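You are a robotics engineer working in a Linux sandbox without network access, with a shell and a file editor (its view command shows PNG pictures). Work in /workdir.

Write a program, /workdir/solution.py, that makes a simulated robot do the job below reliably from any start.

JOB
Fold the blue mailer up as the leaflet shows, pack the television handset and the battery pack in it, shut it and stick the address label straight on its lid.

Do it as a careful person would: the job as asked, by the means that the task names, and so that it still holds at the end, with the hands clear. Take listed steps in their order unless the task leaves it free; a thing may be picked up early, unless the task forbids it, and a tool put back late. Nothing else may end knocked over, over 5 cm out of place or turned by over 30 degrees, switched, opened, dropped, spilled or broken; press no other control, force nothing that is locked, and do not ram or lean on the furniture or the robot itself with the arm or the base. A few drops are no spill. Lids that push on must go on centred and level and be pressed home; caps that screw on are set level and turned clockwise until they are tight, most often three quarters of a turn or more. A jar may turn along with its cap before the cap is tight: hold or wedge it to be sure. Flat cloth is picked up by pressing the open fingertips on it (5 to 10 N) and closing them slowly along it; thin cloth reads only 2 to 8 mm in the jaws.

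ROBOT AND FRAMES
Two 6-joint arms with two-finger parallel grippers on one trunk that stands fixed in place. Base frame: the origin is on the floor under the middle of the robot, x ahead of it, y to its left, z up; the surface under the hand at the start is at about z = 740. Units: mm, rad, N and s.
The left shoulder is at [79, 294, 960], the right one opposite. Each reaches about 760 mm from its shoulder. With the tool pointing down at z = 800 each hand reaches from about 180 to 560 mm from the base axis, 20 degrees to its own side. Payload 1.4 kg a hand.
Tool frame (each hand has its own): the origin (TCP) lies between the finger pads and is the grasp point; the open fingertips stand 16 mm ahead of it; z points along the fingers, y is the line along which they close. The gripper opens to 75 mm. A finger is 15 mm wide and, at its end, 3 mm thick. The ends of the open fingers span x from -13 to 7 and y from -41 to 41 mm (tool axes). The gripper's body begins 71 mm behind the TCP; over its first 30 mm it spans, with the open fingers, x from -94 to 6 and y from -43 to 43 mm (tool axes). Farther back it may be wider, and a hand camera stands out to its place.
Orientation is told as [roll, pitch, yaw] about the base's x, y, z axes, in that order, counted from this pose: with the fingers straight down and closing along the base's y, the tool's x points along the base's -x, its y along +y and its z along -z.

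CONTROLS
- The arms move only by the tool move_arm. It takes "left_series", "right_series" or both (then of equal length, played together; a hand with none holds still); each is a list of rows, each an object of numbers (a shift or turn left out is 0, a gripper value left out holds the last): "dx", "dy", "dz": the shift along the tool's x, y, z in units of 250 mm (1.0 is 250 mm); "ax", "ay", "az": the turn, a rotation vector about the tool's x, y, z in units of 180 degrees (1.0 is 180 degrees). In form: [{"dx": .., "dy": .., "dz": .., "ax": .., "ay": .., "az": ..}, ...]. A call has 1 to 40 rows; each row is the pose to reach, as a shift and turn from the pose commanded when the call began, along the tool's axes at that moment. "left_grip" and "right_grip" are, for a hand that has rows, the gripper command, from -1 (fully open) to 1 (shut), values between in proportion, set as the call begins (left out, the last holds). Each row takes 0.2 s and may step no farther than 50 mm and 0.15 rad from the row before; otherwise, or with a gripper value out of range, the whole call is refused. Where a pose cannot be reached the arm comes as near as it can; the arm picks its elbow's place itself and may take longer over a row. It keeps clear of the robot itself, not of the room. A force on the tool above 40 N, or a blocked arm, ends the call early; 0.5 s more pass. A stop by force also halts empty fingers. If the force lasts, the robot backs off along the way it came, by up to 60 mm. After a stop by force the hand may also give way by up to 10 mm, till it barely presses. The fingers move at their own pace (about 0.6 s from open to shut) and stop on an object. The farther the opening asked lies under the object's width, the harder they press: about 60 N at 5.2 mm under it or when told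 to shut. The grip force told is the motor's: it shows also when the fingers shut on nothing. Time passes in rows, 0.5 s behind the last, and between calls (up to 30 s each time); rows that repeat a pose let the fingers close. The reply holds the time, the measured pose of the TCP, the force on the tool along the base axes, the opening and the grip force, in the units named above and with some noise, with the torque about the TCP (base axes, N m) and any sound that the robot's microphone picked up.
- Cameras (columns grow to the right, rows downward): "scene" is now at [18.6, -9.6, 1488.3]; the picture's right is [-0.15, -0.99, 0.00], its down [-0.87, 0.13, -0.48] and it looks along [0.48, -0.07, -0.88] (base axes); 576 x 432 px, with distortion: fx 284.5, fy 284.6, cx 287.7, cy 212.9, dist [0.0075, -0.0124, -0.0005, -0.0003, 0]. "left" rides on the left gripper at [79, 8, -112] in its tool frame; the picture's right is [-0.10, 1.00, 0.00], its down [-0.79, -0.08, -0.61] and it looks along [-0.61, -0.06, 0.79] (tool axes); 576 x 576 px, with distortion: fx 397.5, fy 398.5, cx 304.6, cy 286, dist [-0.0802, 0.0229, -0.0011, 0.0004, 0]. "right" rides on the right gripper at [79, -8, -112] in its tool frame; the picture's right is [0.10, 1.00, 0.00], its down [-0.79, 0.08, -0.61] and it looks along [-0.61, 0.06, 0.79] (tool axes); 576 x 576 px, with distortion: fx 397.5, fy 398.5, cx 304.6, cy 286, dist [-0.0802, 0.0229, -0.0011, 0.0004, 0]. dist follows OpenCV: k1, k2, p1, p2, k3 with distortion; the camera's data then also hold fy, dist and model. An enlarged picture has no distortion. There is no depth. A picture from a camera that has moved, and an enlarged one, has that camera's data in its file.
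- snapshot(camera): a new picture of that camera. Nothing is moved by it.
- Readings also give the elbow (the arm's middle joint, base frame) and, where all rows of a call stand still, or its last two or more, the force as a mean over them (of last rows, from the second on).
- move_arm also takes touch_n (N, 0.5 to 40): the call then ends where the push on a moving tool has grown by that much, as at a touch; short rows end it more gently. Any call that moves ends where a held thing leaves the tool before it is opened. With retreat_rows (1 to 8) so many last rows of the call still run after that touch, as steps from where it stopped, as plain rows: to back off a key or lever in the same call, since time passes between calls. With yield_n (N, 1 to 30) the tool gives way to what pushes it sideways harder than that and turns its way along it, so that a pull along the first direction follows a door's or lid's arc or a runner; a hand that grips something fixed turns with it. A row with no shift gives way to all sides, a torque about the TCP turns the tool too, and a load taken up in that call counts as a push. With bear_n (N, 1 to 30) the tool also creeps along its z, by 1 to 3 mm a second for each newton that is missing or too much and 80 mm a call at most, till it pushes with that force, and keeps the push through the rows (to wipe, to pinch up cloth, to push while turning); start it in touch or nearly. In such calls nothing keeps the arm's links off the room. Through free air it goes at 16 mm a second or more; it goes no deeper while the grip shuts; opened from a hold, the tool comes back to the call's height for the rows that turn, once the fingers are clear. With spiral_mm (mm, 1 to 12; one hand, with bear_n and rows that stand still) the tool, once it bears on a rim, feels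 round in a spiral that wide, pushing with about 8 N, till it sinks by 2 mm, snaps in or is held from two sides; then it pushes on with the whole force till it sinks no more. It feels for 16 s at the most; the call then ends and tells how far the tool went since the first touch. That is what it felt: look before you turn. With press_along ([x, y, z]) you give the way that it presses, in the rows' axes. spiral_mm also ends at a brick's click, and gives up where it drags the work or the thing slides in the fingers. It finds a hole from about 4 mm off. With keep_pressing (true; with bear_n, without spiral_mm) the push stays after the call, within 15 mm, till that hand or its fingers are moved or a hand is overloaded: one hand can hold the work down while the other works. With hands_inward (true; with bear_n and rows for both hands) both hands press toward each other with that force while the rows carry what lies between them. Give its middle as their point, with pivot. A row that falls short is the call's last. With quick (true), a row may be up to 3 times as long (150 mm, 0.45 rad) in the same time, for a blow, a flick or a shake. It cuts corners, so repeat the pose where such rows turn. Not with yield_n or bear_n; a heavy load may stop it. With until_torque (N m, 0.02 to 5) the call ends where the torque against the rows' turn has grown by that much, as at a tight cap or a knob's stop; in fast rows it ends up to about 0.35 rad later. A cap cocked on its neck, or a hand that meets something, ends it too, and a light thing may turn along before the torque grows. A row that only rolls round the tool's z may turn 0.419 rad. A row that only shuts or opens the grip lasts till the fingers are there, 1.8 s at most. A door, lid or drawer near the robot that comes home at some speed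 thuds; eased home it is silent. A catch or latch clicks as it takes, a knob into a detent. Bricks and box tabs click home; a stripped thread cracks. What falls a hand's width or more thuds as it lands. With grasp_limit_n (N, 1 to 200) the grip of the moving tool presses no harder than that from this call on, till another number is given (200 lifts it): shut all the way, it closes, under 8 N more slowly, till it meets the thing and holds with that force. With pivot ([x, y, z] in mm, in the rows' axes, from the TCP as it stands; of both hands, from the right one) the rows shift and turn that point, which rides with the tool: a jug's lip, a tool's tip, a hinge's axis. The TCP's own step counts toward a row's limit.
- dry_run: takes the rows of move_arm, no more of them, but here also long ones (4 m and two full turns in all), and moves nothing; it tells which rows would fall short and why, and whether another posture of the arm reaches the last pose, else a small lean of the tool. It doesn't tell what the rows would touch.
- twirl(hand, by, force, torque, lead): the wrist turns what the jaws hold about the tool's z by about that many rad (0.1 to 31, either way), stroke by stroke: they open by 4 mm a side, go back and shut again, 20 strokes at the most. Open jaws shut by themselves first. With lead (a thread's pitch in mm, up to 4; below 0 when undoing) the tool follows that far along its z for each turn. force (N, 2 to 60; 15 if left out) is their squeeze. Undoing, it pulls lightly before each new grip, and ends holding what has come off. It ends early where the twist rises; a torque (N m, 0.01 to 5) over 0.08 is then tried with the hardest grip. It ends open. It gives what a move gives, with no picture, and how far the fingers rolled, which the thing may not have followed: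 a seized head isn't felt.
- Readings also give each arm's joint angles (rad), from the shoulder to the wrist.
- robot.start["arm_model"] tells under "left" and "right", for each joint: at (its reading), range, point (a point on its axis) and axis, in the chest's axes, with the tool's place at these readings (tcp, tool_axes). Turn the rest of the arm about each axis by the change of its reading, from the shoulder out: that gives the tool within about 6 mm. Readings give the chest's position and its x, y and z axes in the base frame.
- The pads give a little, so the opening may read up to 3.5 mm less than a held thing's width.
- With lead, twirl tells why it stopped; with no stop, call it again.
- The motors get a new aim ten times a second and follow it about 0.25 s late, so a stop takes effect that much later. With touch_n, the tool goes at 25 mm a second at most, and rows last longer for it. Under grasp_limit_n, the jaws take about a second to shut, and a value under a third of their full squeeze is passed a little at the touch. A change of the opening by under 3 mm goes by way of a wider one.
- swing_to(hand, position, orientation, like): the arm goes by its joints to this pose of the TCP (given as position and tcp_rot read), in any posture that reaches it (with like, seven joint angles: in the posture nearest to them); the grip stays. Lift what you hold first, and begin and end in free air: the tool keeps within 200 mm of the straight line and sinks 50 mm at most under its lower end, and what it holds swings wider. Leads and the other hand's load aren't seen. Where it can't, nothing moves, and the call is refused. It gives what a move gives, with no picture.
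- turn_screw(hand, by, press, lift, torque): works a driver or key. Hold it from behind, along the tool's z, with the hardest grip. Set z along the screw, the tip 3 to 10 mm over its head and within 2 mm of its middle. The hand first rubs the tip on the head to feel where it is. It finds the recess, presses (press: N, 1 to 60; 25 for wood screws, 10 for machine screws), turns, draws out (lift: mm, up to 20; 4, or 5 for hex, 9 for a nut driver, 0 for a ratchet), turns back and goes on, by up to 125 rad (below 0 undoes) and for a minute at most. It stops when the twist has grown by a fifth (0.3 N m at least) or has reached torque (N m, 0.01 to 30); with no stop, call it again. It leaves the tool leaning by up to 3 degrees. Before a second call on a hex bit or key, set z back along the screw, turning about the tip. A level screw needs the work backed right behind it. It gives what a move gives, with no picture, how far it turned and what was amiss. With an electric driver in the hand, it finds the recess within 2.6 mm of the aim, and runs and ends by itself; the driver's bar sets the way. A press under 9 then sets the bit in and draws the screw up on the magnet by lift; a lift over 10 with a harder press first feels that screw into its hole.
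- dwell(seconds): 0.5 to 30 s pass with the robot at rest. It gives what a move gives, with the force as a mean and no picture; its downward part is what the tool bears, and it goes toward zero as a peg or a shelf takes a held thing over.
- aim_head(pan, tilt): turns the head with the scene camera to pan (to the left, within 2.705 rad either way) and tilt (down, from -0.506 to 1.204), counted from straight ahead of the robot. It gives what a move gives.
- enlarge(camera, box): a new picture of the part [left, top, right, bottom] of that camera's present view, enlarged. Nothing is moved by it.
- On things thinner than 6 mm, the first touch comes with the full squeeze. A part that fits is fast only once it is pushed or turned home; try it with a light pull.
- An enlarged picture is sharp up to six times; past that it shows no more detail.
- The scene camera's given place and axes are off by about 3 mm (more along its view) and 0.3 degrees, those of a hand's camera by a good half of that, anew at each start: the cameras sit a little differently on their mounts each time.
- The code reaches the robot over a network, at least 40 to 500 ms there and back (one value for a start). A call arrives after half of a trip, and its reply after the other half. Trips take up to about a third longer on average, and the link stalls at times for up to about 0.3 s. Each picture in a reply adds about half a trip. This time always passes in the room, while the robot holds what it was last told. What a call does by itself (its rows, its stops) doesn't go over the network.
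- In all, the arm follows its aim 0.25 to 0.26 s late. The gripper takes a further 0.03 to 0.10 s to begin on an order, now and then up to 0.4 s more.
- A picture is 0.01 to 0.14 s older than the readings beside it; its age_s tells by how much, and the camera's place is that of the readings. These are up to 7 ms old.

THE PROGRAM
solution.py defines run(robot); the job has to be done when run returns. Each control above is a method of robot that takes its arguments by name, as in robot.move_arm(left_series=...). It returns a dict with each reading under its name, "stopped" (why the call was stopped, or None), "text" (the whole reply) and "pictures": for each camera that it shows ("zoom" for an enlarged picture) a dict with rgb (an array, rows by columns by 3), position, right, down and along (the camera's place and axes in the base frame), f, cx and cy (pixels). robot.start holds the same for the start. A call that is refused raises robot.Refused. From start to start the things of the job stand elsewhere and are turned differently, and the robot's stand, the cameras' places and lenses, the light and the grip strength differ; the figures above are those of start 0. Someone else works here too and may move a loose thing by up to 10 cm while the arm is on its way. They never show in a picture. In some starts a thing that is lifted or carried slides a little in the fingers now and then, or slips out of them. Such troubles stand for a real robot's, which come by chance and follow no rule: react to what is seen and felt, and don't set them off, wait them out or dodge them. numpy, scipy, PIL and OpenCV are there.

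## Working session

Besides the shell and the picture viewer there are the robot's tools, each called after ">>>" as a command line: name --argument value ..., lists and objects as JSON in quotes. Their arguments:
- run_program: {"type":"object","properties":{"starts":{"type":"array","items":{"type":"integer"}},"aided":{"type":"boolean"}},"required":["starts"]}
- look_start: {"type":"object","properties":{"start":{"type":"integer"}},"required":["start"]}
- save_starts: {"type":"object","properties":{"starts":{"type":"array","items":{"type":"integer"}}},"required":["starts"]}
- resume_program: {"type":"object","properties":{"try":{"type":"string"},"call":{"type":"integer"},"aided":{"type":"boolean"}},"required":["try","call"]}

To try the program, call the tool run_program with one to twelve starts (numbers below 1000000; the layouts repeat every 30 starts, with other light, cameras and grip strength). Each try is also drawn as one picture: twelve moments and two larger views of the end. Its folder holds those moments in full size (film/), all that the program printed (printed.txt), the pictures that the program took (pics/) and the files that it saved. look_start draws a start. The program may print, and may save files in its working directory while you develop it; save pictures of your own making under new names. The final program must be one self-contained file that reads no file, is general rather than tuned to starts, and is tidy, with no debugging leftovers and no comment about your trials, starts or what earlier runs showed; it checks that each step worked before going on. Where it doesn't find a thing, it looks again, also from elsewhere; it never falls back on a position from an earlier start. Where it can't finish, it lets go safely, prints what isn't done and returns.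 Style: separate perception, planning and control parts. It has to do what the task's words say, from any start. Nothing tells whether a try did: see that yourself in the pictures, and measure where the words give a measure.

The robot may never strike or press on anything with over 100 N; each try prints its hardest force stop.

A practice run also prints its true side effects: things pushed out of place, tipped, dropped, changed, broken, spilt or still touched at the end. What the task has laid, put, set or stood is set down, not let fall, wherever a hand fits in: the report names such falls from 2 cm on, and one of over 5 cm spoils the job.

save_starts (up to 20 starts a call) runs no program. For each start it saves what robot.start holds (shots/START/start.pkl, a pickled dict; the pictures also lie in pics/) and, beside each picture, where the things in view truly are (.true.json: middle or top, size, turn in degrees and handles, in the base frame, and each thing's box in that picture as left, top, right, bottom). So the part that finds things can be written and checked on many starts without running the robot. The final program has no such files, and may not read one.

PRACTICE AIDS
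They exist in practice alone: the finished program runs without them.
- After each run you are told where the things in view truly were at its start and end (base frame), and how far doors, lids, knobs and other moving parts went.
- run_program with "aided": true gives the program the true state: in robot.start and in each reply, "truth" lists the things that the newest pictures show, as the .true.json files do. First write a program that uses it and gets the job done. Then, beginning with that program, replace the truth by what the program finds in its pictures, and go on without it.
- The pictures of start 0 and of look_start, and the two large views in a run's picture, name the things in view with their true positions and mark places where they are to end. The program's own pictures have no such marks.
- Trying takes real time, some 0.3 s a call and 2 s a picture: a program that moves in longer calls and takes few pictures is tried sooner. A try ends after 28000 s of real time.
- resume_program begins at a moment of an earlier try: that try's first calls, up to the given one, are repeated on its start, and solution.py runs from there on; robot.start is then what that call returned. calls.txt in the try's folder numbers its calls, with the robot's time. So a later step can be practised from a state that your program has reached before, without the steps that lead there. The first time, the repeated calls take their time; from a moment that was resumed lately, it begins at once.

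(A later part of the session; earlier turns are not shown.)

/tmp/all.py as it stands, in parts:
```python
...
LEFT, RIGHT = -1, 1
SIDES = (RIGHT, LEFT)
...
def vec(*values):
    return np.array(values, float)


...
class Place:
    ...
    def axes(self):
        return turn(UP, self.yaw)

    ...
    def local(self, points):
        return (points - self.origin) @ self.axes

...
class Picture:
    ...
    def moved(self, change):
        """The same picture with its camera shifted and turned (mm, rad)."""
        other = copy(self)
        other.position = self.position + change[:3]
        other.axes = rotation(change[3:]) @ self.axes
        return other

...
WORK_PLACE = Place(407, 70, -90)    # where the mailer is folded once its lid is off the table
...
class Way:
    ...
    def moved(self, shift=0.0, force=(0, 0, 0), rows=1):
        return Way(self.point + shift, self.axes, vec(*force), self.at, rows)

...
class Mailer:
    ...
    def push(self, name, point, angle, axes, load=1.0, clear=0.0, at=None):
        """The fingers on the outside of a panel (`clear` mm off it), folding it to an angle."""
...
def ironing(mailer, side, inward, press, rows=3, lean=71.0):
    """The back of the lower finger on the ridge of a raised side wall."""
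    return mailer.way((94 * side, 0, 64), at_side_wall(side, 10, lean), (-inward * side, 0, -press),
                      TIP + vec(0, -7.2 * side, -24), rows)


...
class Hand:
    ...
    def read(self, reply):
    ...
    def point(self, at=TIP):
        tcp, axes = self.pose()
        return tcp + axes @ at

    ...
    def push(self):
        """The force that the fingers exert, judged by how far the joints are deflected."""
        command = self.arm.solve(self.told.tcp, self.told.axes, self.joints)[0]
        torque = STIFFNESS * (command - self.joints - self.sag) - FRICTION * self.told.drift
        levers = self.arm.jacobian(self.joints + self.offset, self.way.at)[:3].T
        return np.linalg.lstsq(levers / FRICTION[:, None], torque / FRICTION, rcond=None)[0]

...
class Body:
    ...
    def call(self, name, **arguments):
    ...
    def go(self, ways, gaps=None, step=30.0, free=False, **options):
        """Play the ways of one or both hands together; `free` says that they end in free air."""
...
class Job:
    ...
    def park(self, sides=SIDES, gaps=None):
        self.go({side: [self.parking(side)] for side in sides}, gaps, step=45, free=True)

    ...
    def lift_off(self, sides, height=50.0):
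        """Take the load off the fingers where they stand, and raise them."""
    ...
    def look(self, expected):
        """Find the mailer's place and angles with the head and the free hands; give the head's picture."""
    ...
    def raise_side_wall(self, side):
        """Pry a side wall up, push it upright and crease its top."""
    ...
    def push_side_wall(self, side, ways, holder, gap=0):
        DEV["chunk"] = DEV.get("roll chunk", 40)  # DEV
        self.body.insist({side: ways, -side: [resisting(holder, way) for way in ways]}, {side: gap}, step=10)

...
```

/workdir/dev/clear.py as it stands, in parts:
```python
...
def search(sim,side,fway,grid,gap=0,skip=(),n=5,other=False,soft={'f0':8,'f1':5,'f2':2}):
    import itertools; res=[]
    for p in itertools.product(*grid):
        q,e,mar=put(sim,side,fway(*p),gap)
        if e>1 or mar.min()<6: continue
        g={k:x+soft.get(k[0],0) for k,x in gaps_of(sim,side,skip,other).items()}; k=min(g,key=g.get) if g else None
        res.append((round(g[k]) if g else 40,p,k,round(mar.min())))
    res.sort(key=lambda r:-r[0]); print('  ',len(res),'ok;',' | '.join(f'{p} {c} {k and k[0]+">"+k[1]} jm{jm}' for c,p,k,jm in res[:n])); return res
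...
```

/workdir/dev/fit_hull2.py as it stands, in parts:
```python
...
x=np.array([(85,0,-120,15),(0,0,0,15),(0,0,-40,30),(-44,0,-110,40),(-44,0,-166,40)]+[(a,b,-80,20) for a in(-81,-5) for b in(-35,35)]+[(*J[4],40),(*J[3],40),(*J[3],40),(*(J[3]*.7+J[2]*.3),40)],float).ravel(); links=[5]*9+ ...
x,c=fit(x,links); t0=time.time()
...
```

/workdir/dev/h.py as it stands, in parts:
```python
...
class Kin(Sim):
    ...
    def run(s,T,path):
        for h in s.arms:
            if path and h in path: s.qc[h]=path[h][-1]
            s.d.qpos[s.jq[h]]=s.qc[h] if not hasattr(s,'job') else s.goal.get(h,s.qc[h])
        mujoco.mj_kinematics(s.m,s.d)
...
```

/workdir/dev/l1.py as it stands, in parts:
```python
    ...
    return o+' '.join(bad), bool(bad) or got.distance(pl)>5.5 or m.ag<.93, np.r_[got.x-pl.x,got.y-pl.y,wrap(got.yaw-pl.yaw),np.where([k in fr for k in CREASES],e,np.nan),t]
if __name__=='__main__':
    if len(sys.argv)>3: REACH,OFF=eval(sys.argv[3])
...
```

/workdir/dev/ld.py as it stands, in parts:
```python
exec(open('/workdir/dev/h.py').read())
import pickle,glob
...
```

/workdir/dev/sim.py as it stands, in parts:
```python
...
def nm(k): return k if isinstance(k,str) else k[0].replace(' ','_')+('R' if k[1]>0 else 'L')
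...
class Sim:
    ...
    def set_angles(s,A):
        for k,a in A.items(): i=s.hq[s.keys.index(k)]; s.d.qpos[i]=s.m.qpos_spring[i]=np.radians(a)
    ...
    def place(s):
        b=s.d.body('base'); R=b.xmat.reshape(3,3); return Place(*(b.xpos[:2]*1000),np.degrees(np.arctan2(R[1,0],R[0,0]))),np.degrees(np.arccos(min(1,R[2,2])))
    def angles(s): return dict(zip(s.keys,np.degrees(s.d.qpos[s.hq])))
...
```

```bash
cd /workdir; cut -c1-230 dev/sim.py | sed -n 1,135p; sed -n 1,22p dev/h.py | cut -c1-200
```

```text
"""My own rough physics model (from measurements) with the robot's call interface."""
import mujoco, pickle, time
from copy import deepcopy
from scipy.spatial import ConvexHull
def nm(k): return k if isinstance(k,str) else k[0].replace(' ','_')+('R' if k[1]>0 else 'L')
TRUTHNAME={'front':'front wall','back':'back wall','lid':'lid','flap':'tuck flap'}
for s_,w_ in((1,'right'),(-1,'left')):
    for k_,t_ in(('front ear','front ear'),('back ear','back ear'),('wing','lid wing'),('outer','outer wall'),('top','wall top'),('inner','inner wall')): TRUTHNAME[k_,s_]=w_+' '+t_
def S(a,k=1e-3): return ' '.join(f'{x*k:.6g}' for x in np.ravel(a))
def QU(R): return S(np.roll(Rotation.from_matrix(R).as_quat(),1),1)
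def finger_pieces(s):
    L=[(16,-6,8,3),(0,-19.5,8,6),(-15,-32,8,8),(-36,-50,9,15),(-58,-90,10,22)]
    return [np.array([(x,s*y,z) for z,a,b,t in L[i:i+2] for x in(a,b) for y in(0,t)],float) for i in range(4)]
def cyl(c0,c1,r,n=12):
    c0,c1=np.array(c0,float),np.array(c1,float); z=unit(c1-c0); x=unit(np.cross(z,[.3,.5,.81])); y=np.cross(z,x)
    return np.array([c+r*(x*cos(a)+y*sin(a)) for c in(c0,c1) for a in np.arange(n)*360/n])
def box(lo,hi): return np.array([(x,y,z) for x in(lo[0],hi[0]) for y in(lo[1],hi[1]) for z in(lo[2],hi[2])],float)
def hand_pieces(side):
    return {'body':box((-94,-43,-90),(6,43,-60)),'motor':cyl((-44,0,-88),(-44,0,-170),35),'stick':cyl((0,0,-105),(85,-8*side,-125),7,6),
            'cam':(box((-21,-21,-25),(21,21,2))@turn(V,-37.6).T+(79,-8*side,-112))}
class Refused(Exception): pass
class Sim:
    Refused=Refused
    def __init__(s,place,items=(),feeder=None,mu=(0.52,0.5,0.4),seed=0,kk=1.0,neg=140):
        st=pickle.load(open('/workdir/shots/7/start.pkl','rb')); s.model=st['arm_model']; s.shapes=[]; meshes=[]
        def geom(name,body,P,col,cls,mass=None):
            meshes.append(f'<mesh name="{name}" vertex="{S(P)}" inertia="convex"/>'); s.shapes.append((name,body,P,col))
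            return f'<geom name="{name}" type="mesh" mesh="{name}" class="{cls}" '+(f'mass="{mass}"' if mass else '')+'/>'
        s.arms={h:Arm(s.model[h],vec(0,0,960)) for h in('left','right')}; X=''; act=''; excl=''
        for side in SIDES:
            h=HAND_NAME[side]; A=s.arms[h]; close=''
            for j in range(6):
                X+=f'<body name="{h}{j}" gravcomp="1"><joint name="{h}{j}" pos="{S(A.points[j])}" axis="{S(A.axes[j],1)}" ref="{A.home[j]}" range="{A.low[j]} {A.high[j]}" armature="{.032 if j<3 else .002}" damping="{5 if j<3 else 
                X+=f'<inertial pos="{S((A.points[j]+A.points[min(j+1,5)])/2)}" mass="{[.3,1.4,1,.45,.4,.3][j]}" diaginertia=".001 .001 .001"/>'; close+='</body>'
                act+=f'<position joint="{h}{j}" kp="{80 if j<3 else 10}"/>'
                if j in(1,2): X+=geom(f'{h}_link{j}',f'{h}{j}',cyl(A.points[j],A.points[j+1],34),(225,225,225),h)
                if j==3:
                    X+=geom(f'{h}_wrist',f'{h}{j}',cyl(A.points[3]-A.axes[3]*35,A.points[3]+A.axes[3]*35,34),(70,70,70),h)
                    X+=geom(f'{h}_wrist2',f'{h}{j}',cyl(A.tcp+A.tool@(-44,0,-166)+A.axes[4]*-30,A.tcp+A.tool@(-44,0,-166)+A.axes[4]*100,31),(70,70,70),h)
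            X+=f'<body name="{h}tool" pos="{S(A.tcp)}" quat="{QU(A.tool)}" gravcomp="1">'
            for n,P in hand_pieces(side).items(): X+=geom(f'{h}_{n}',h+'tool',P,(90,90,90),h,.08)
            for f in(1,-1):
                X+=f'<body name="{h}f{f}" gravcomp="1"><joint name="{h}f{f}" type="slide" axis="0 {f} 0" range="0 .0375" solreflimit=".004 1" solimplimit=".99 .999 .001" armature=".3" damping="60"/>'
                for i,P in enumerate(finger_pieces(f)): X+=geom(f'{h}_f{"+" if f>0 else "-"}{i}',f'{h}f{f}',P,(140,120,110),h,.01)
                X+='</body>'; act+=f'<position joint="{h}f{f}" kp="23000" forcerange="-60 60"/>'
            X+='</body>'+close
        def slab(out,panel,name):
            P=out.copy()
            lines=[PANELS[k] for k in PANELS if PANELS[k].parent==name]+([panel] if panel.parent else [])
            for L in lines:
                n=np.cross(L.axis,UP); d=(P-L.hinge)@n; sg=np.sign(d.mean())
                P+=np.where(np.abs(d)<.5,sg*1.15,0)[:,None]*n
            return np.vstack([P+UP*1.1,P-UP*1.1])
        def body(k):
            p=PANELS[k]; n=nm(k); o=''
            area=abs(np.cross(p.outline,np.roll(p.outline,-1,0))[:,2].sum())/2; m=area*.5e-6
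            if p.parent is None:
                o+=f'<body name="base" pos="{S(place.origin)}" quat="{QU(place.axes)}"><freejoint name="box"/>'
                parts=[((-89.5,-52.9),(89.5,52.9))]+[((min(a*93,a*97.2),-52.9),(max(a*93,a*97.2),52.9)) for a in(1,-1)]
                for i,(lo,hi) in enumerate(parts): o+=geom(f'base{i}','base',box((*lo,0),(*hi,2.2)),(60,110,190),'card',m if i==0 else 1e-4)
            else:
                d=(p.outline-p.hinge)@np.cross(p.axis,UP); on=p.outline[np.abs(d)<.5]@p.axis; K=kk*.25*(on.max()-on.min())/108
                o+=f'<body name="{n}"><joint name="{n}" pos="{S(p.hinge)}" axis="{S(p.axis,1)}" range="{np.radians(-neg)} {np.radians(140)}" stiffness="{K}" damping="{K*.03}" frictionloss="{K*.025}" armature="2e-5" solreflimit=".0
                o+=geom(n,n,slab(p.outline,p,k),(60,110,190),'card',m)
                if k[0]=='inner':
                    for a in(1,-1): o+=geom(f'{n}tab{a}',n,np.array([(k[1]*u,a*v,w) for u,v in((224,17),(228.3,19.5),(228.3,36.5),(224,39)) for w in(0,2.2)]),(220,220,240),'card',1e-5)
            return o+''.join(body(c) for c in PANELS if PANELS[c].parent==k)+'</body>'
        X+=body('base'); s.items=items
        for name,size,pl,mass,col in items:
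            n=name.split()[0]; X+=f'<body name="{n}" pos="{S(pl.origin+UP*size[2]/2)}" quat="{QU(pl.axes)}"><freejoint/>'+geom(n,n,box(-np.array(size)/2,np.array(size)/2),col,'item',mass)+'</body>'
        X+=geom('plate','world',box((-100,-450,800),(150,450,848)),(50,50,55),'plate')
        if feeder: X+=geom('feeder','world',feeder.world(box((-60,-60,0),(60,60,75))),(40,40,50),'item')
        s.shapes.append(('table','world',box((150,-550,730),(800,550,740)),(130,150,135)))
        xml=f'''<mujoco><compiler angle="radian" autolimits="true"/><option timestep=".002" integrator="implicitfast" cone="elliptic" impratio="10"><flag multiccd="enable"/></option>
<default><geom solref=".004 1" solimp=".97 .995 .001" condim="3"/>
<default class="left"><geom contype="1" conaffinity="14" friction="{mu[0]}" priority="2"/></default><default class="right"><geom contype="2" conaffinity="13" friction="{mu[0]}" priority="2"/></default>
<default class="card"><geom contype="4" conaffinity="7" friction="{mu[2]}"/></default><default class="item"><geom contype="4" conaffinity="7" friction=".6" priority="1"/></default><default class="plate"><geom contype="8" conaffini
<asset>{''.join(meshes)}</asset><worldbody><geom name="table" type="plane" pos="0 0 .74" size="2 2 1" contype="4" conaffinity="7" friction="{mu[1]}" priority="1"/>{X}</worldbody>
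<equality>{''.join(f'<joint joint1="{h}f1" joint2="{h}f-1" solref=".004 1" solimp=".99 .999 .001"/>' for h in s.arms)}</equality>
<contact><exclude body1="leftf1" body2="leftf-1"/>{''.join(f'<exclude body1="{nm(("outer",a))}" body2="{nm(("inner",a))}"/>' for a in SIDES)}</contact><actuator>{act}</actuator></mujoco>'''
        s.m=mujoco.MjModel.from_xml_string(xml); s.d=mujoco.MjData(s.m); m=s.m
        s.jq={h:np.array([m.joint(f'{h}{j}').qposadr[0] for j in range(6)]) for h in s.arms}; s.ja={'right':np.arange(6),'left':np.arange(8,14)}
        s.keys=[k for k in PANELS if k!='base']; s.hq=np.array([m.joint(nm(k)).qposadr[0] for k in s.keys])
        s.hj=np.array([m.joint(nm(k)).id for k in s.keys]); s.hl=kk*np.array([crease_length(k)*{'top':.77,'inner':.8}.get(k[0],1) for k in s.keys])
        s.qc={h:A.home.copy() for h,A in s.arms.items()}; s.cmd={h:A.pose(A.home) for h,A in s.arms.items()}; s.g={h:.0375 for h in s.arms}; s.gc=dict(s.g)
        for h in s.arms:
            for f in(1,-1): s.d.qpos[m.joint(f'{h}f{f}').qposadr[0]]=.0375
        s.speed={}; s.clicked=set(); s.heard=0; s.frames=[]; s.seen={}; s.n=0; s.rec=False; s.verbose=True; s.run(0.1,None); s.start=dict(s.reply(),arm_model=s.model)
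    def save(s): return deepcopy((s.d.qpos.copy(),s.d.qvel.copy(),s.m.qpos_spring.copy(),s.qc,s.cmd,s.g,s.gc,s.m.actuator_forcerange.copy()))
    def load(s,x):
        q,v,r,s.qc,s.cmd,s.g,s.gc,fr=deepcopy(x); s.d.qpos[:]=q; s.d.qvel[:]=v; s.m.qpos_spring[s.hq]=r[s.hq]; s.m.actuator_forcerange[:]=fr; mujoco.mj_forward(s.m,s.d)
    def set_angles(s,A):
        for k,a in A.items(): i=s.hq[s.keys.index(k)]; s.d.qpos[i]=s.m.qpos_spring[i]=np.radians(a)
    def run(s,T,path):
        m,d=s.m,s.d; f=np.zeros(6)
        for i in range(int(round(T/.02))):
            for h in s.arms:
                if path and h in path:
                    Q=path[h]; t=np.clip((i*.02-.15)/.2,0,len(Q)-1); k=min(int(t),len(Q)-2); s.qc[h]=Q[k]+(Q[k+1]-Q[k])*(t-k)
                d.ctrl[s.ja[h]]=s.qc[h]; sp=s.speed.get(h,.0013); s.gc[h]+=np.clip(s.g[h]-s.gc[h],-sp,.0013); d.ctrl[s.ja[h][-1]+1:s.ja[h][-1]+3]=s.gc[h]
            mujoco.mj_step(m,d,10)
            q=d.qpos[s.hq]; r=m.qpos_spring[s.hq]; y=np.radians(15)
            sg=np.sign(q); aq=np.abs(q); ar=r*sg; on=(aq>y)&(aq-ar>y)
            ar=np.where(on,np.maximum(ar,.55*(aq-y)),ar); ar=np.where(on&(.68*(aq-y)>ar),ar+(.68*(aq-y)-ar)*.02/5,ar); m.qpos_spring[s.hq]=np.where(on,ar*sg,r)
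            ar=np.abs(m.qpos_spring[s.hq]); far=y+ar/.55; m.jnt_stiffness[s.hj]=s.hl*1.08/1000/(far-ar)
            for sd in SIDES:
                o,t_,n_=(np.degrees(q[s.keys.index((k,sd))]) for k in('outer','top','inner'))
                if sd not in s.clicked and t_>79 and abs(o+t_+n_-270)<3 and o>86: s.clicked.add(sd); s.heard+=2
            if i%3==0:
                for c in range(d.ncon):
                    a,b=m.geom(d.contact.geom1[c]).name,m.geom(d.contact.geom2[c]).name
                    if b.startswith(('left','right')) and not a.startswith(('left','right')): a,b=b,a
                    if a.startswith(('left','right')):
                        mujoco.mj_contactForce(m,d,c,f); s.seen[a,b]=max(s.seen.get((a,b),0),np.linalg.norm(f[:3]))
            if s.rec and i%10==0: s.frames.append((d.time,s.n,d.qpos.copy()))
    def place(s):
        b=s.d.body('base'); R=b.xmat.reshape(3,3); return Place(*(b.xpos[:2]*1000),np.degrees(np.arctan2(R[1,0],R[0,0]))),np.degrees(np.arccos(min(1,R[2,2])))
    def angles(s): return dict(zip(s.keys,np.degrees(s.d.qpos[s.hq])))
    def reply(s):
        pl,tilt=s.place(); r={'t':round(s.d.time,1),'stopped':None,'text':'','pictures':{},'chest position':[0,0,960.]}
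        r['truth']=[{'name':'blue mailer','centre':[pl.x,pl.y,741],'yaw':pl.yaw,'tilt':round(tilt)}]+[{'name':'blue mailer '+TRUTHNAME[k],'now':a} for k,a in s.angles().items()]
        if s.heard: r['text']='heard: click, click'; s.heard=0
        for name,*_ in s.items:
            b=s.d.body(name.split()[0]); R=b.xmat.reshape(3,3); r['truth'].append({'name':name,'centre':(b.xpos*1000).round(1).tolist(),'yaw':np.degrees(np.arctan2(R[1,0],R[0,0])),'tilt':round(np.degrees(np.arccos(min(1,R[2,2]))))
        for h,A in s.arms.items():
            q=s.d.qpos[s.jq[h]]; p,R=A.pose(q); w=-np.linalg.solve(A.jacobian(q,np.zeros(3)).T,(s.qc[h]-q)*np.r_[[8e4]*3,[1e4]*3])
            r.update({h+'_position':p,h+'_tcp_rot':Rotation.from_matrix(R@TOOL_DOWN).as_euler('xyz'),h+'_joint angles':np.insert(q,2,0),h+'_wrist_force':w[:3],h+'_torque':w[3:]/1000,
                      h+'_finger_gap':sum(s.d.joint(f'{h}f{f}').qpos[0] for f in(1,-1))*1000,h+'_grasp_force':abs(s.d.actuator_force[s.ja[h][-1]+1])})
        return r
    def move_arm(s,left_series=None,right_series=None,left_grip=None,right_grip=None,grasp_limit_n=None,**k):
        path={}; s.n+=1
        for h,rows,g in(('left',left_series,left_grip),('right',right_series,right_grip)):
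            if not rows: continue
            p0,R0=s.cmd[h]; Q=[s.qc[h]]; prev=(p0,R0); assert len(rows)<=40
            for r in rows:
import glob
open('/tmp/all.py','w').write(''.join(open(f).read() for f in sorted(glob.glob('/workdir/src/*.py'))))
for f_ in ['/tmp/all.py','/workdir/dev/dev.py','/workdir/dev/sim.py','/workdir/dev/aided.py']: exec(compile(open(f_).read(),f_,'exec'))
from PIL import Image,ImageDraw
DEV['echo']=True
ITEMS=[('television handset',(136,42,18),Place(380,380,30),.11,(30,30,30)),('battery pack',(60,45,16),Place(520,360,10),.08,(230,200,30))]
def film(sim,calls=None,n=12,eye=(-250,-420,330),at=(0,20,50),cols=4,size=(380,300),f=560,out='/workdir/pics/s.png',place=None,times=None):
    F=[x for x in sim.frames if calls is None or calls[0]<=x[1]<=calls[1]]; P=place or sim.place()[0]; ims=[]
    for i in (np.linspace(0,len(F)-1,n).round().astype(int) if times is None else [np.argmin([abs(x[0]-t) for x in F]) for t in times]):
        im=Image.fromarray(sim.draw(P.world(eye),P.world(at),size,f,F[i][2])); ImageDraw.Draw(im).text((3,3),f'[{F[i][1]}] {F[i][0]:.1f}',fill=(200,0,0),font_size=14); ims.append(np.array(im))
    while len(ims)%cols: ims.append(ims[0]*0)
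    Image.fromarray(np.vstack([np.hstack(ims[k:k+cols]) for k in range(0,len(ims),cols)])).save(out)
class Eyes:
    def __init__(s,body): pass
def keep(sim,j,name):
    pickle.dump((sim.save(),{s:(tuple(h.told[:4]),vars(h.told.way),h.sag) for s,h in j.hands.items()}),open(f'/tmp/state_{name}.pkl','wb'))
def back(sim,j,name):
    st,H=pickle.load(open(f'/tmp/state_{name}.pkl','rb')); sim.load(st); r=sim.reply()
    for s,h in j.hands.items(): h.read(r); h.told=Row(*H[s][0],Way(**H[s][1])); h.sag=H[s][2]
    j.look()
exec(open('/workdir/dev/clear.py').read())
DEV['quiet']=('park','aided_look','reach','bear')
```

```bash
cd /workdir; cat > /tmp/w3.py <<'E'
exec(open('/workdir/dev/h.py').read())
import sys
os.chdir('/tmp')
def setup(top=1.0,inner=1.0,mu=0.55,off=(0,0,0)):
    sim=Sim(WORK_PLACE,mu=(mu,.5,.4)); j=Job(sim); j.park(gaps={1:0,-1:0})
    sim.set_angles({'front':82,'back':81,'lid':-30,('wing',1):20,**{(w+' ear',s):88 for w in('front','back') for s in SIDES}})
    for s in SIDES:
        sim.hl[sim.keys.index(('top',s))]*=top; sim.hl[sim.keys.index(('inner',s))]*=inner
        sim.m.jnt_range[sim.m.joint(nm(('inner',s))).id,1]=np.radians(110)
    sim.run(.5,None); j.look(); return sim,j
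def A(sim,s=1): a=sim.angles(); return '%d/%d/%d'%tuple(a[k,s] for k in('outer','top','inner'))
def iron(self,side,holder,stages):
    mailer=self.mailer; o=[A(SIM)]
    for ways in stages:
        self.push_side_wall(side,[ironing(mailer,side,*way) for way in ways],holder)
        o.append(A(SIM)+str((mailer.place.local(self.hands[side].point())).round().astype(int)[::2])+str((self.hands[side].push()@mailer.place.axes).round()[::2]))
    eased=ironing(mailer,side,2,2,5)
    self.go({side:[eased,eased.moved(mailer.place.axes@vec(75*side,0,22))],-side:[holder]},step=20); self.lift_off([-side],80)
    print('   ',*o,'rest',A(SIM))
if __name__=='__main__':
  log=lambda *a:0
  V_={'old':(((3.5,4),),((4.5,12),(5.5,22,6),(5.5,22,16))),
    'steep62':(((3.5,4),),((4.5,12),(5.5,21,6)),((5.5,21,8,62),(5.5,21,12,62))),
    'steep56':(((3.5,4),),((4.5,12),(5.5,21,6)),((4.5,21,8,56),(4.5,21,12,56)))}
  for top,inner in((1,1),(1.45,1.05)):
    for k,st in V_.items():
        print(top,inner,k); SIM,j=setup(top,inner); j.iron_ridge=lambda s,h:iron(j,s,h,st)
        try: j.raise_side_wall(RIGHT)
        except Setback as e: print(e)
E
time python3 /tmp/w3.py
```

```text
1 1 old
    92/44/29 91/64/30[65 66][-1. -4.] 87/94/14[65 60][ -2. -20.] rest 48/49/12
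1 1 steep62
    92/44/29 91/64/30[65 66][-1. -4.] 88/90/16[65 61][ -3. -19.] 88/100/14[62 54][  1. -16.] rest 48/52/12
1 1 steep56
    92/44/29 91/64/30[65 66][-1. -4.] 88/90/16[65 61][ -3. -19.] 87/102/18[64 51][  1. -16.] rest 48/52/12
1.45 1.05 old
    93/15/54 93/18/74[65 69][-2. -5.] 87/72/43[63 62][ -2. -20.] rest 49/32/36
1.45 1.05 steep62
    93/15/54 93/18/74[65 69][-2. -5.] 91/36/64[63 66][ -2. -20.] 88/74/46[62 57][  0. -17.] rest 49/34/36
1.45 1.05 steep56
    93/15/54 93/18/74[65 69][-2. -5.] 91/36/64[63 66][ -2. -20.] 85/80/46[66 53][ -0. -17.] rest 49/39/36
real	0m24.348s
user	0m24.238s
sys	0m0.127s
```

```bash
cd /workdir; for s in 44 35; do awk '/--- lock the right wall/{n++} n==1' runs/085_start$s/log.txt | sed -n '7,40p' | grep -v "checkpoint\|NEAR" | sed -E 's/insist<lock_tabs//; s/ [RL][fb]e=[0-9]+//g; s/stopped in (row [0-9]+).*/\1 slip/; s/ [BF]=[0-9]+//' | cut -c1-110; done
```

```text
[244] insist<push_side_wall t=566 |r[90  5 31] P[-0.6 -0.1 -4.2] g20 B=84 Rt=87 Ri=74
[245]  t=568 |r[91  4 32] P[ 0.  -0.1 -3.6] g14 box(416,69,-93,t0) Rt=74 Ri=96
[246]  t=570
[247]  t=574 |r[92  3 27] P[ -0.9   0.8 -16.1] g14 Rt=75
[248]  t=575 |r[92  4 30] P[-0.7  0.5 -6.1] g14
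[249]  t=577 |r[90  5 31] P[-0.5  0.5 -6.4] g18 Ro=89 Rt=74 Ri=92
[250]  t=578 |r[93  5 31] P[ 0.2 -0.9 -2.5] g12 |l[-46  -2   4] P[  0.5   0.3 -16.2] g0
      > row 4 slip
[251]  t=580 |r[93  0 28] P[ 0.2 -0.4 -1.7] g11 Rt=69 Ri=108
[252]  t=582 |r[94 -1 27] P[-0.1 -0.3 -5.2] g9 Rt=70 Ri=111
[253]  t=586 |r[94 -2 25] P[ -1.1   1.1 -19.5] g9
[254]  t=588 |r[93  0 28] P[-1.1  0.9 -5.9] g9
[255]  t=589 |r[92  1 29] P[-1.   0.9 -6.1] g18 Ro=89 Rt=69 Ri=101
[256]  t=590 |r[92  0 29] P[ 0.2 -0.6 -1.7] g14
      > row 3 slip
[257]  t=592 |r[93  1 28] P[ 0.2 -0.6 -1.6] g12 Ro=90 Rt=70 Ri=106
[258]  t=594 |r[94  0 27] P[-0.1 -0.5 -5.1] g9 Rt=69 Ri=111
[259]  t=598 |r[95 -2 23] P[ -1.    0.9 -24.8] g9 box(415,68,-93,t0)
[260]  t=600 |r[94  1 28] P[-1.1  0.7 -5.9] g9
[261]  t=601 |r[93  1 29] P[-1.   0.7 -6. ] g18 Ro=89 Ri=102
[265] settle<withdraw t=610 box(417,68,-92,t0) Ro=52 Rt=48 Ri=66
[266] settle<withdraw t=611
## (404,70,-92) 0.98 Ro=52 Ri=111(t48)
[256] insist<push_side_wall t=576 |r[91  4 31] P[-0.7 -0.  -4.4] g19 Ro=89 Rt=90 Ri=73
[257]  t=578 |r[92  3 32] P[ 0.2 -0.2 -3.5] g12 box(395,78,-89,t0) B=83 Ro=90 Rt=72 Ri=101
[258]  t=580
[259]  t=584 |r[93  1 27] P[ -0.9   0.9 -16.4] g13 Ri=102
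[260]  t=585 |r[92  2 30] P[-0.7  0.7 -6.4] g13 Rt=71
[261]  t=586 |r[91  3 26] P[-0.4  0.3 -4.6] g18 Ro=89 Rt=75 Ri=94
[262]  t=588 |r[93  3 27] P[ 0.3 -0.9 -1.1] g12 Ro=90 Rt=70 Ri=106
[263]  t=590 |r[94  2 26] P[ 0.  -0.7 -4.6] g9 Ri=110
[264]  t=593 |r[95  2 23] P[ -1.    0.7 -18.8] g9
[265]  t=595 |r[94  3 26] P[-1.   0.4 -5.2] g9
[266]  t=596 |r[93  4 27] P[-0.7  0.3 -5.2] g18 Ro=89 Ri=101
[267]  t=598 |r[94  4 28] P[ 0.2 -1.  -1.2] g12 |l[-45  -3   3] P[  0.5   0.2 -17.4] g0
      > row 4 slip
[268]  t=600 |r[92  0 27] P[ 0.5 -0.9 -0.7] g12 box(395,78,-90,t0) Rt=69 Ri=107
[269]  t=602 |r[94 -1 26] P[ 0.1 -0.6 -4.4] g9 box(394,78,-90,t0) Ri=111
[270]  t=606 |r[95 -4 22] P[ -0.8   0.8 -24.2] g9
[271]  t=607 |r[94 -1 26] P[-0.9  0.5 -5. ] g9
[272]  t=609 |r[93  0 27] P[-0.8  0.5 -5.1] g18 Ro=89 Ri=101
[276] settle<withdraw t=618 box(396,78,-89,t0) Ro=52 Rt=48 Ri=65
[277] settle<withdraw t=618 |l[-207  -43  131] P[ 0.9  0.1 -0.9] g0
## (400,70,-90) 1.00 Ro=53 Ri=110(t48)!88
```

```bash
cd /workdir; cat > /tmp/u1.py <<'E'
import re,sys,glob
from collections import Counter
for f in sorted(glob.glob(sys.argv[1])):
    L=open(f).read().split('\n'); st=[re.sub(r' \(call.*','',l[4:]).replace('the ','') for l in L if l.startswith('--- ')]
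    c=Counter(s for s in st if not s.startswith('slide')); 
    print(f.split('/')[1], {k:v for k,v in c.items() if v>1 or 'free' in k or 'press' in k},'slides',sum(s.startswith('slide') for s in st),'looks',sum(l.startswith('##') for l in L),'minagree',min([re.search(r'\) (\d\.\d+)',l)[1] for l in L if l.startswith('##')] or ['']))
    step=''
    for l in L:
        if l.startswith('--- '): step=l[4:]
        if l.startswith('!!!') and 'not in view' not in l: print('      ',step,l[:110])
        if l.startswith('##'):
            bad=[x for x in re.findall(r'(\w+)=(-?\d+)(?:\(t-?\d+\))?!(-?\d+)',l) if abs(int(x[1])-int(x[2]))>17]
            e=re.search(r'err\[(.*?)\]',l); big=e and max(abs(float(x)) for x in e[1].split())>7
            if bad or big: print('      ',step,bad,e[0] if big else '')
E
python3 /tmp/u1.py 'runs/085_start*/log.txt' | cut -c1-210
```

```text
085_start30 {'fold back wall': 2, 'free left back ear': 1, 'free right back ear': 1} slides 9 looks 34 minagree 0.97
085_start31 {'fold back wall': 2, 'free left back ear': 1, 'free right back ear': 1, 'lock right wall': 5} slides 1 looks 16 minagree 0.97
085_start33 {'fold back wall': 2, 'free left back ear': 1, 'free right back ear': 1} slides 9 looks 34 minagree 0.92
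       slide the mailer to turn the right wing (call 379) [('Rw', '-18', '19')] 
       slide the mailer to turn the right wing (call 379) !!! mended Rw
085_start34 {'fold back wall': 2, 'free left back ear': 1, 'free right back ear': 1, 'lock right wall': 2} slides 9 looks 35 minagree 0.96
       slide the mailer to stick the label on (call 573) [('Rw', '68', '92')] 
       slide the mailer to stick the label on (call 573) !!! mended Rw
085_start35 {'free left back ear': 1, 'free right back ear': 1, 'lock right wall': 2, 'press right wall home': 1, 'lock left wall': 3, 'find label': 5} slides 8 looks 39 minagree 0.97
       crease the right wing (call 498) [('Rw', '115', '93')] 
       crease the right wing (call 498) !!! mended Rw
       stick the label on (call 589) !!! setback the right hand does not reach [382.   2. 860.]
085_start37 {'fold back wall': 2, 'fold front wall': 2, 'free left back ear': 1, 'free right back ear': 1} slides 8 looks 34 minagree 0.95
085_start39 {'fold front wall': 2, 'free left back ear': 1, 'free right back ear': 1, 'raise right wall': 2, 'lock left wall': 2, 'press left wall home': 1} slides 10 looks 38 minagree 0.95
        !!! setback stopped in row 10 (left hand): the held thing left the tool; the commanded pose is now the measure
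       raise the right wall (call 259) !!! setback stopped in row 9 (right hand): the force on the tool passed its limit at 40 N (the readings are fr
       slide the mailer to turn the right wing (call 451) [('Rw', '-17', '21')] 
       slide the mailer to turn the right wing (call 451) !!! mended Rw
085_start40 {'free left back ear': 1, 'free right back ear': 1} slides 9 looks 33 minagree 0.98
       slide the mailer to turn the right wing (call 352) [('Rw', '-9', '21')] 
       slide the mailer to turn the right wing (call 352) !!! mended Rw
085_start41 {'raise lid': 2, 'fold back wall': 2, 'fold front wall': 2, 'free left back ear': 1, 'free right back ear': 1, 'press right wall home': 1} slides 9 looks 37 minagree 0.94
       raise a wing (call 81) !!! setback an edge of the card keeps slipping off the finger
085_start43 {'fold back wall': 2, 'free left back ear': 1, 'free right back ear': 1} slides 8 looks 33 minagree 0.94
       turn the right wing (call 372) [('Lw', '134', '0')] 
       turn the right wing (call 372) !!! mended Lw
       stick the label on (call 480) !!! setback the right hand does not reach [333.  -2. 875.]
085_start44 {'free left back ear': 1, 'free right back ear': 1, 'lock right wall': 2, 'press right wall home': 1, 'lock left wall': 2, 'find label': 5} slides 8 looks 38 minagree 0.94
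       slide the mailer to turn the right wing (call 437) [('Rw', '-18', '19')] 
       slide the mailer to turn the right wing (call 437) !!! mended Rw
       stick the label on (call 546) !!! setback stopped in row 2 (right hand): the force on the tool passed its limit at 40 N (the readings are fr
085_start47 {'fold back wall': 2, 'fold front wall': 2, 'free left back ear': 1, 'free right back ear': 1, 'lock right wall': 2} slides 10 looks 37 minagree 0.96
       slide the mailer to turn the left wing (call 540) [('Lw', '-18', '0')] 
```

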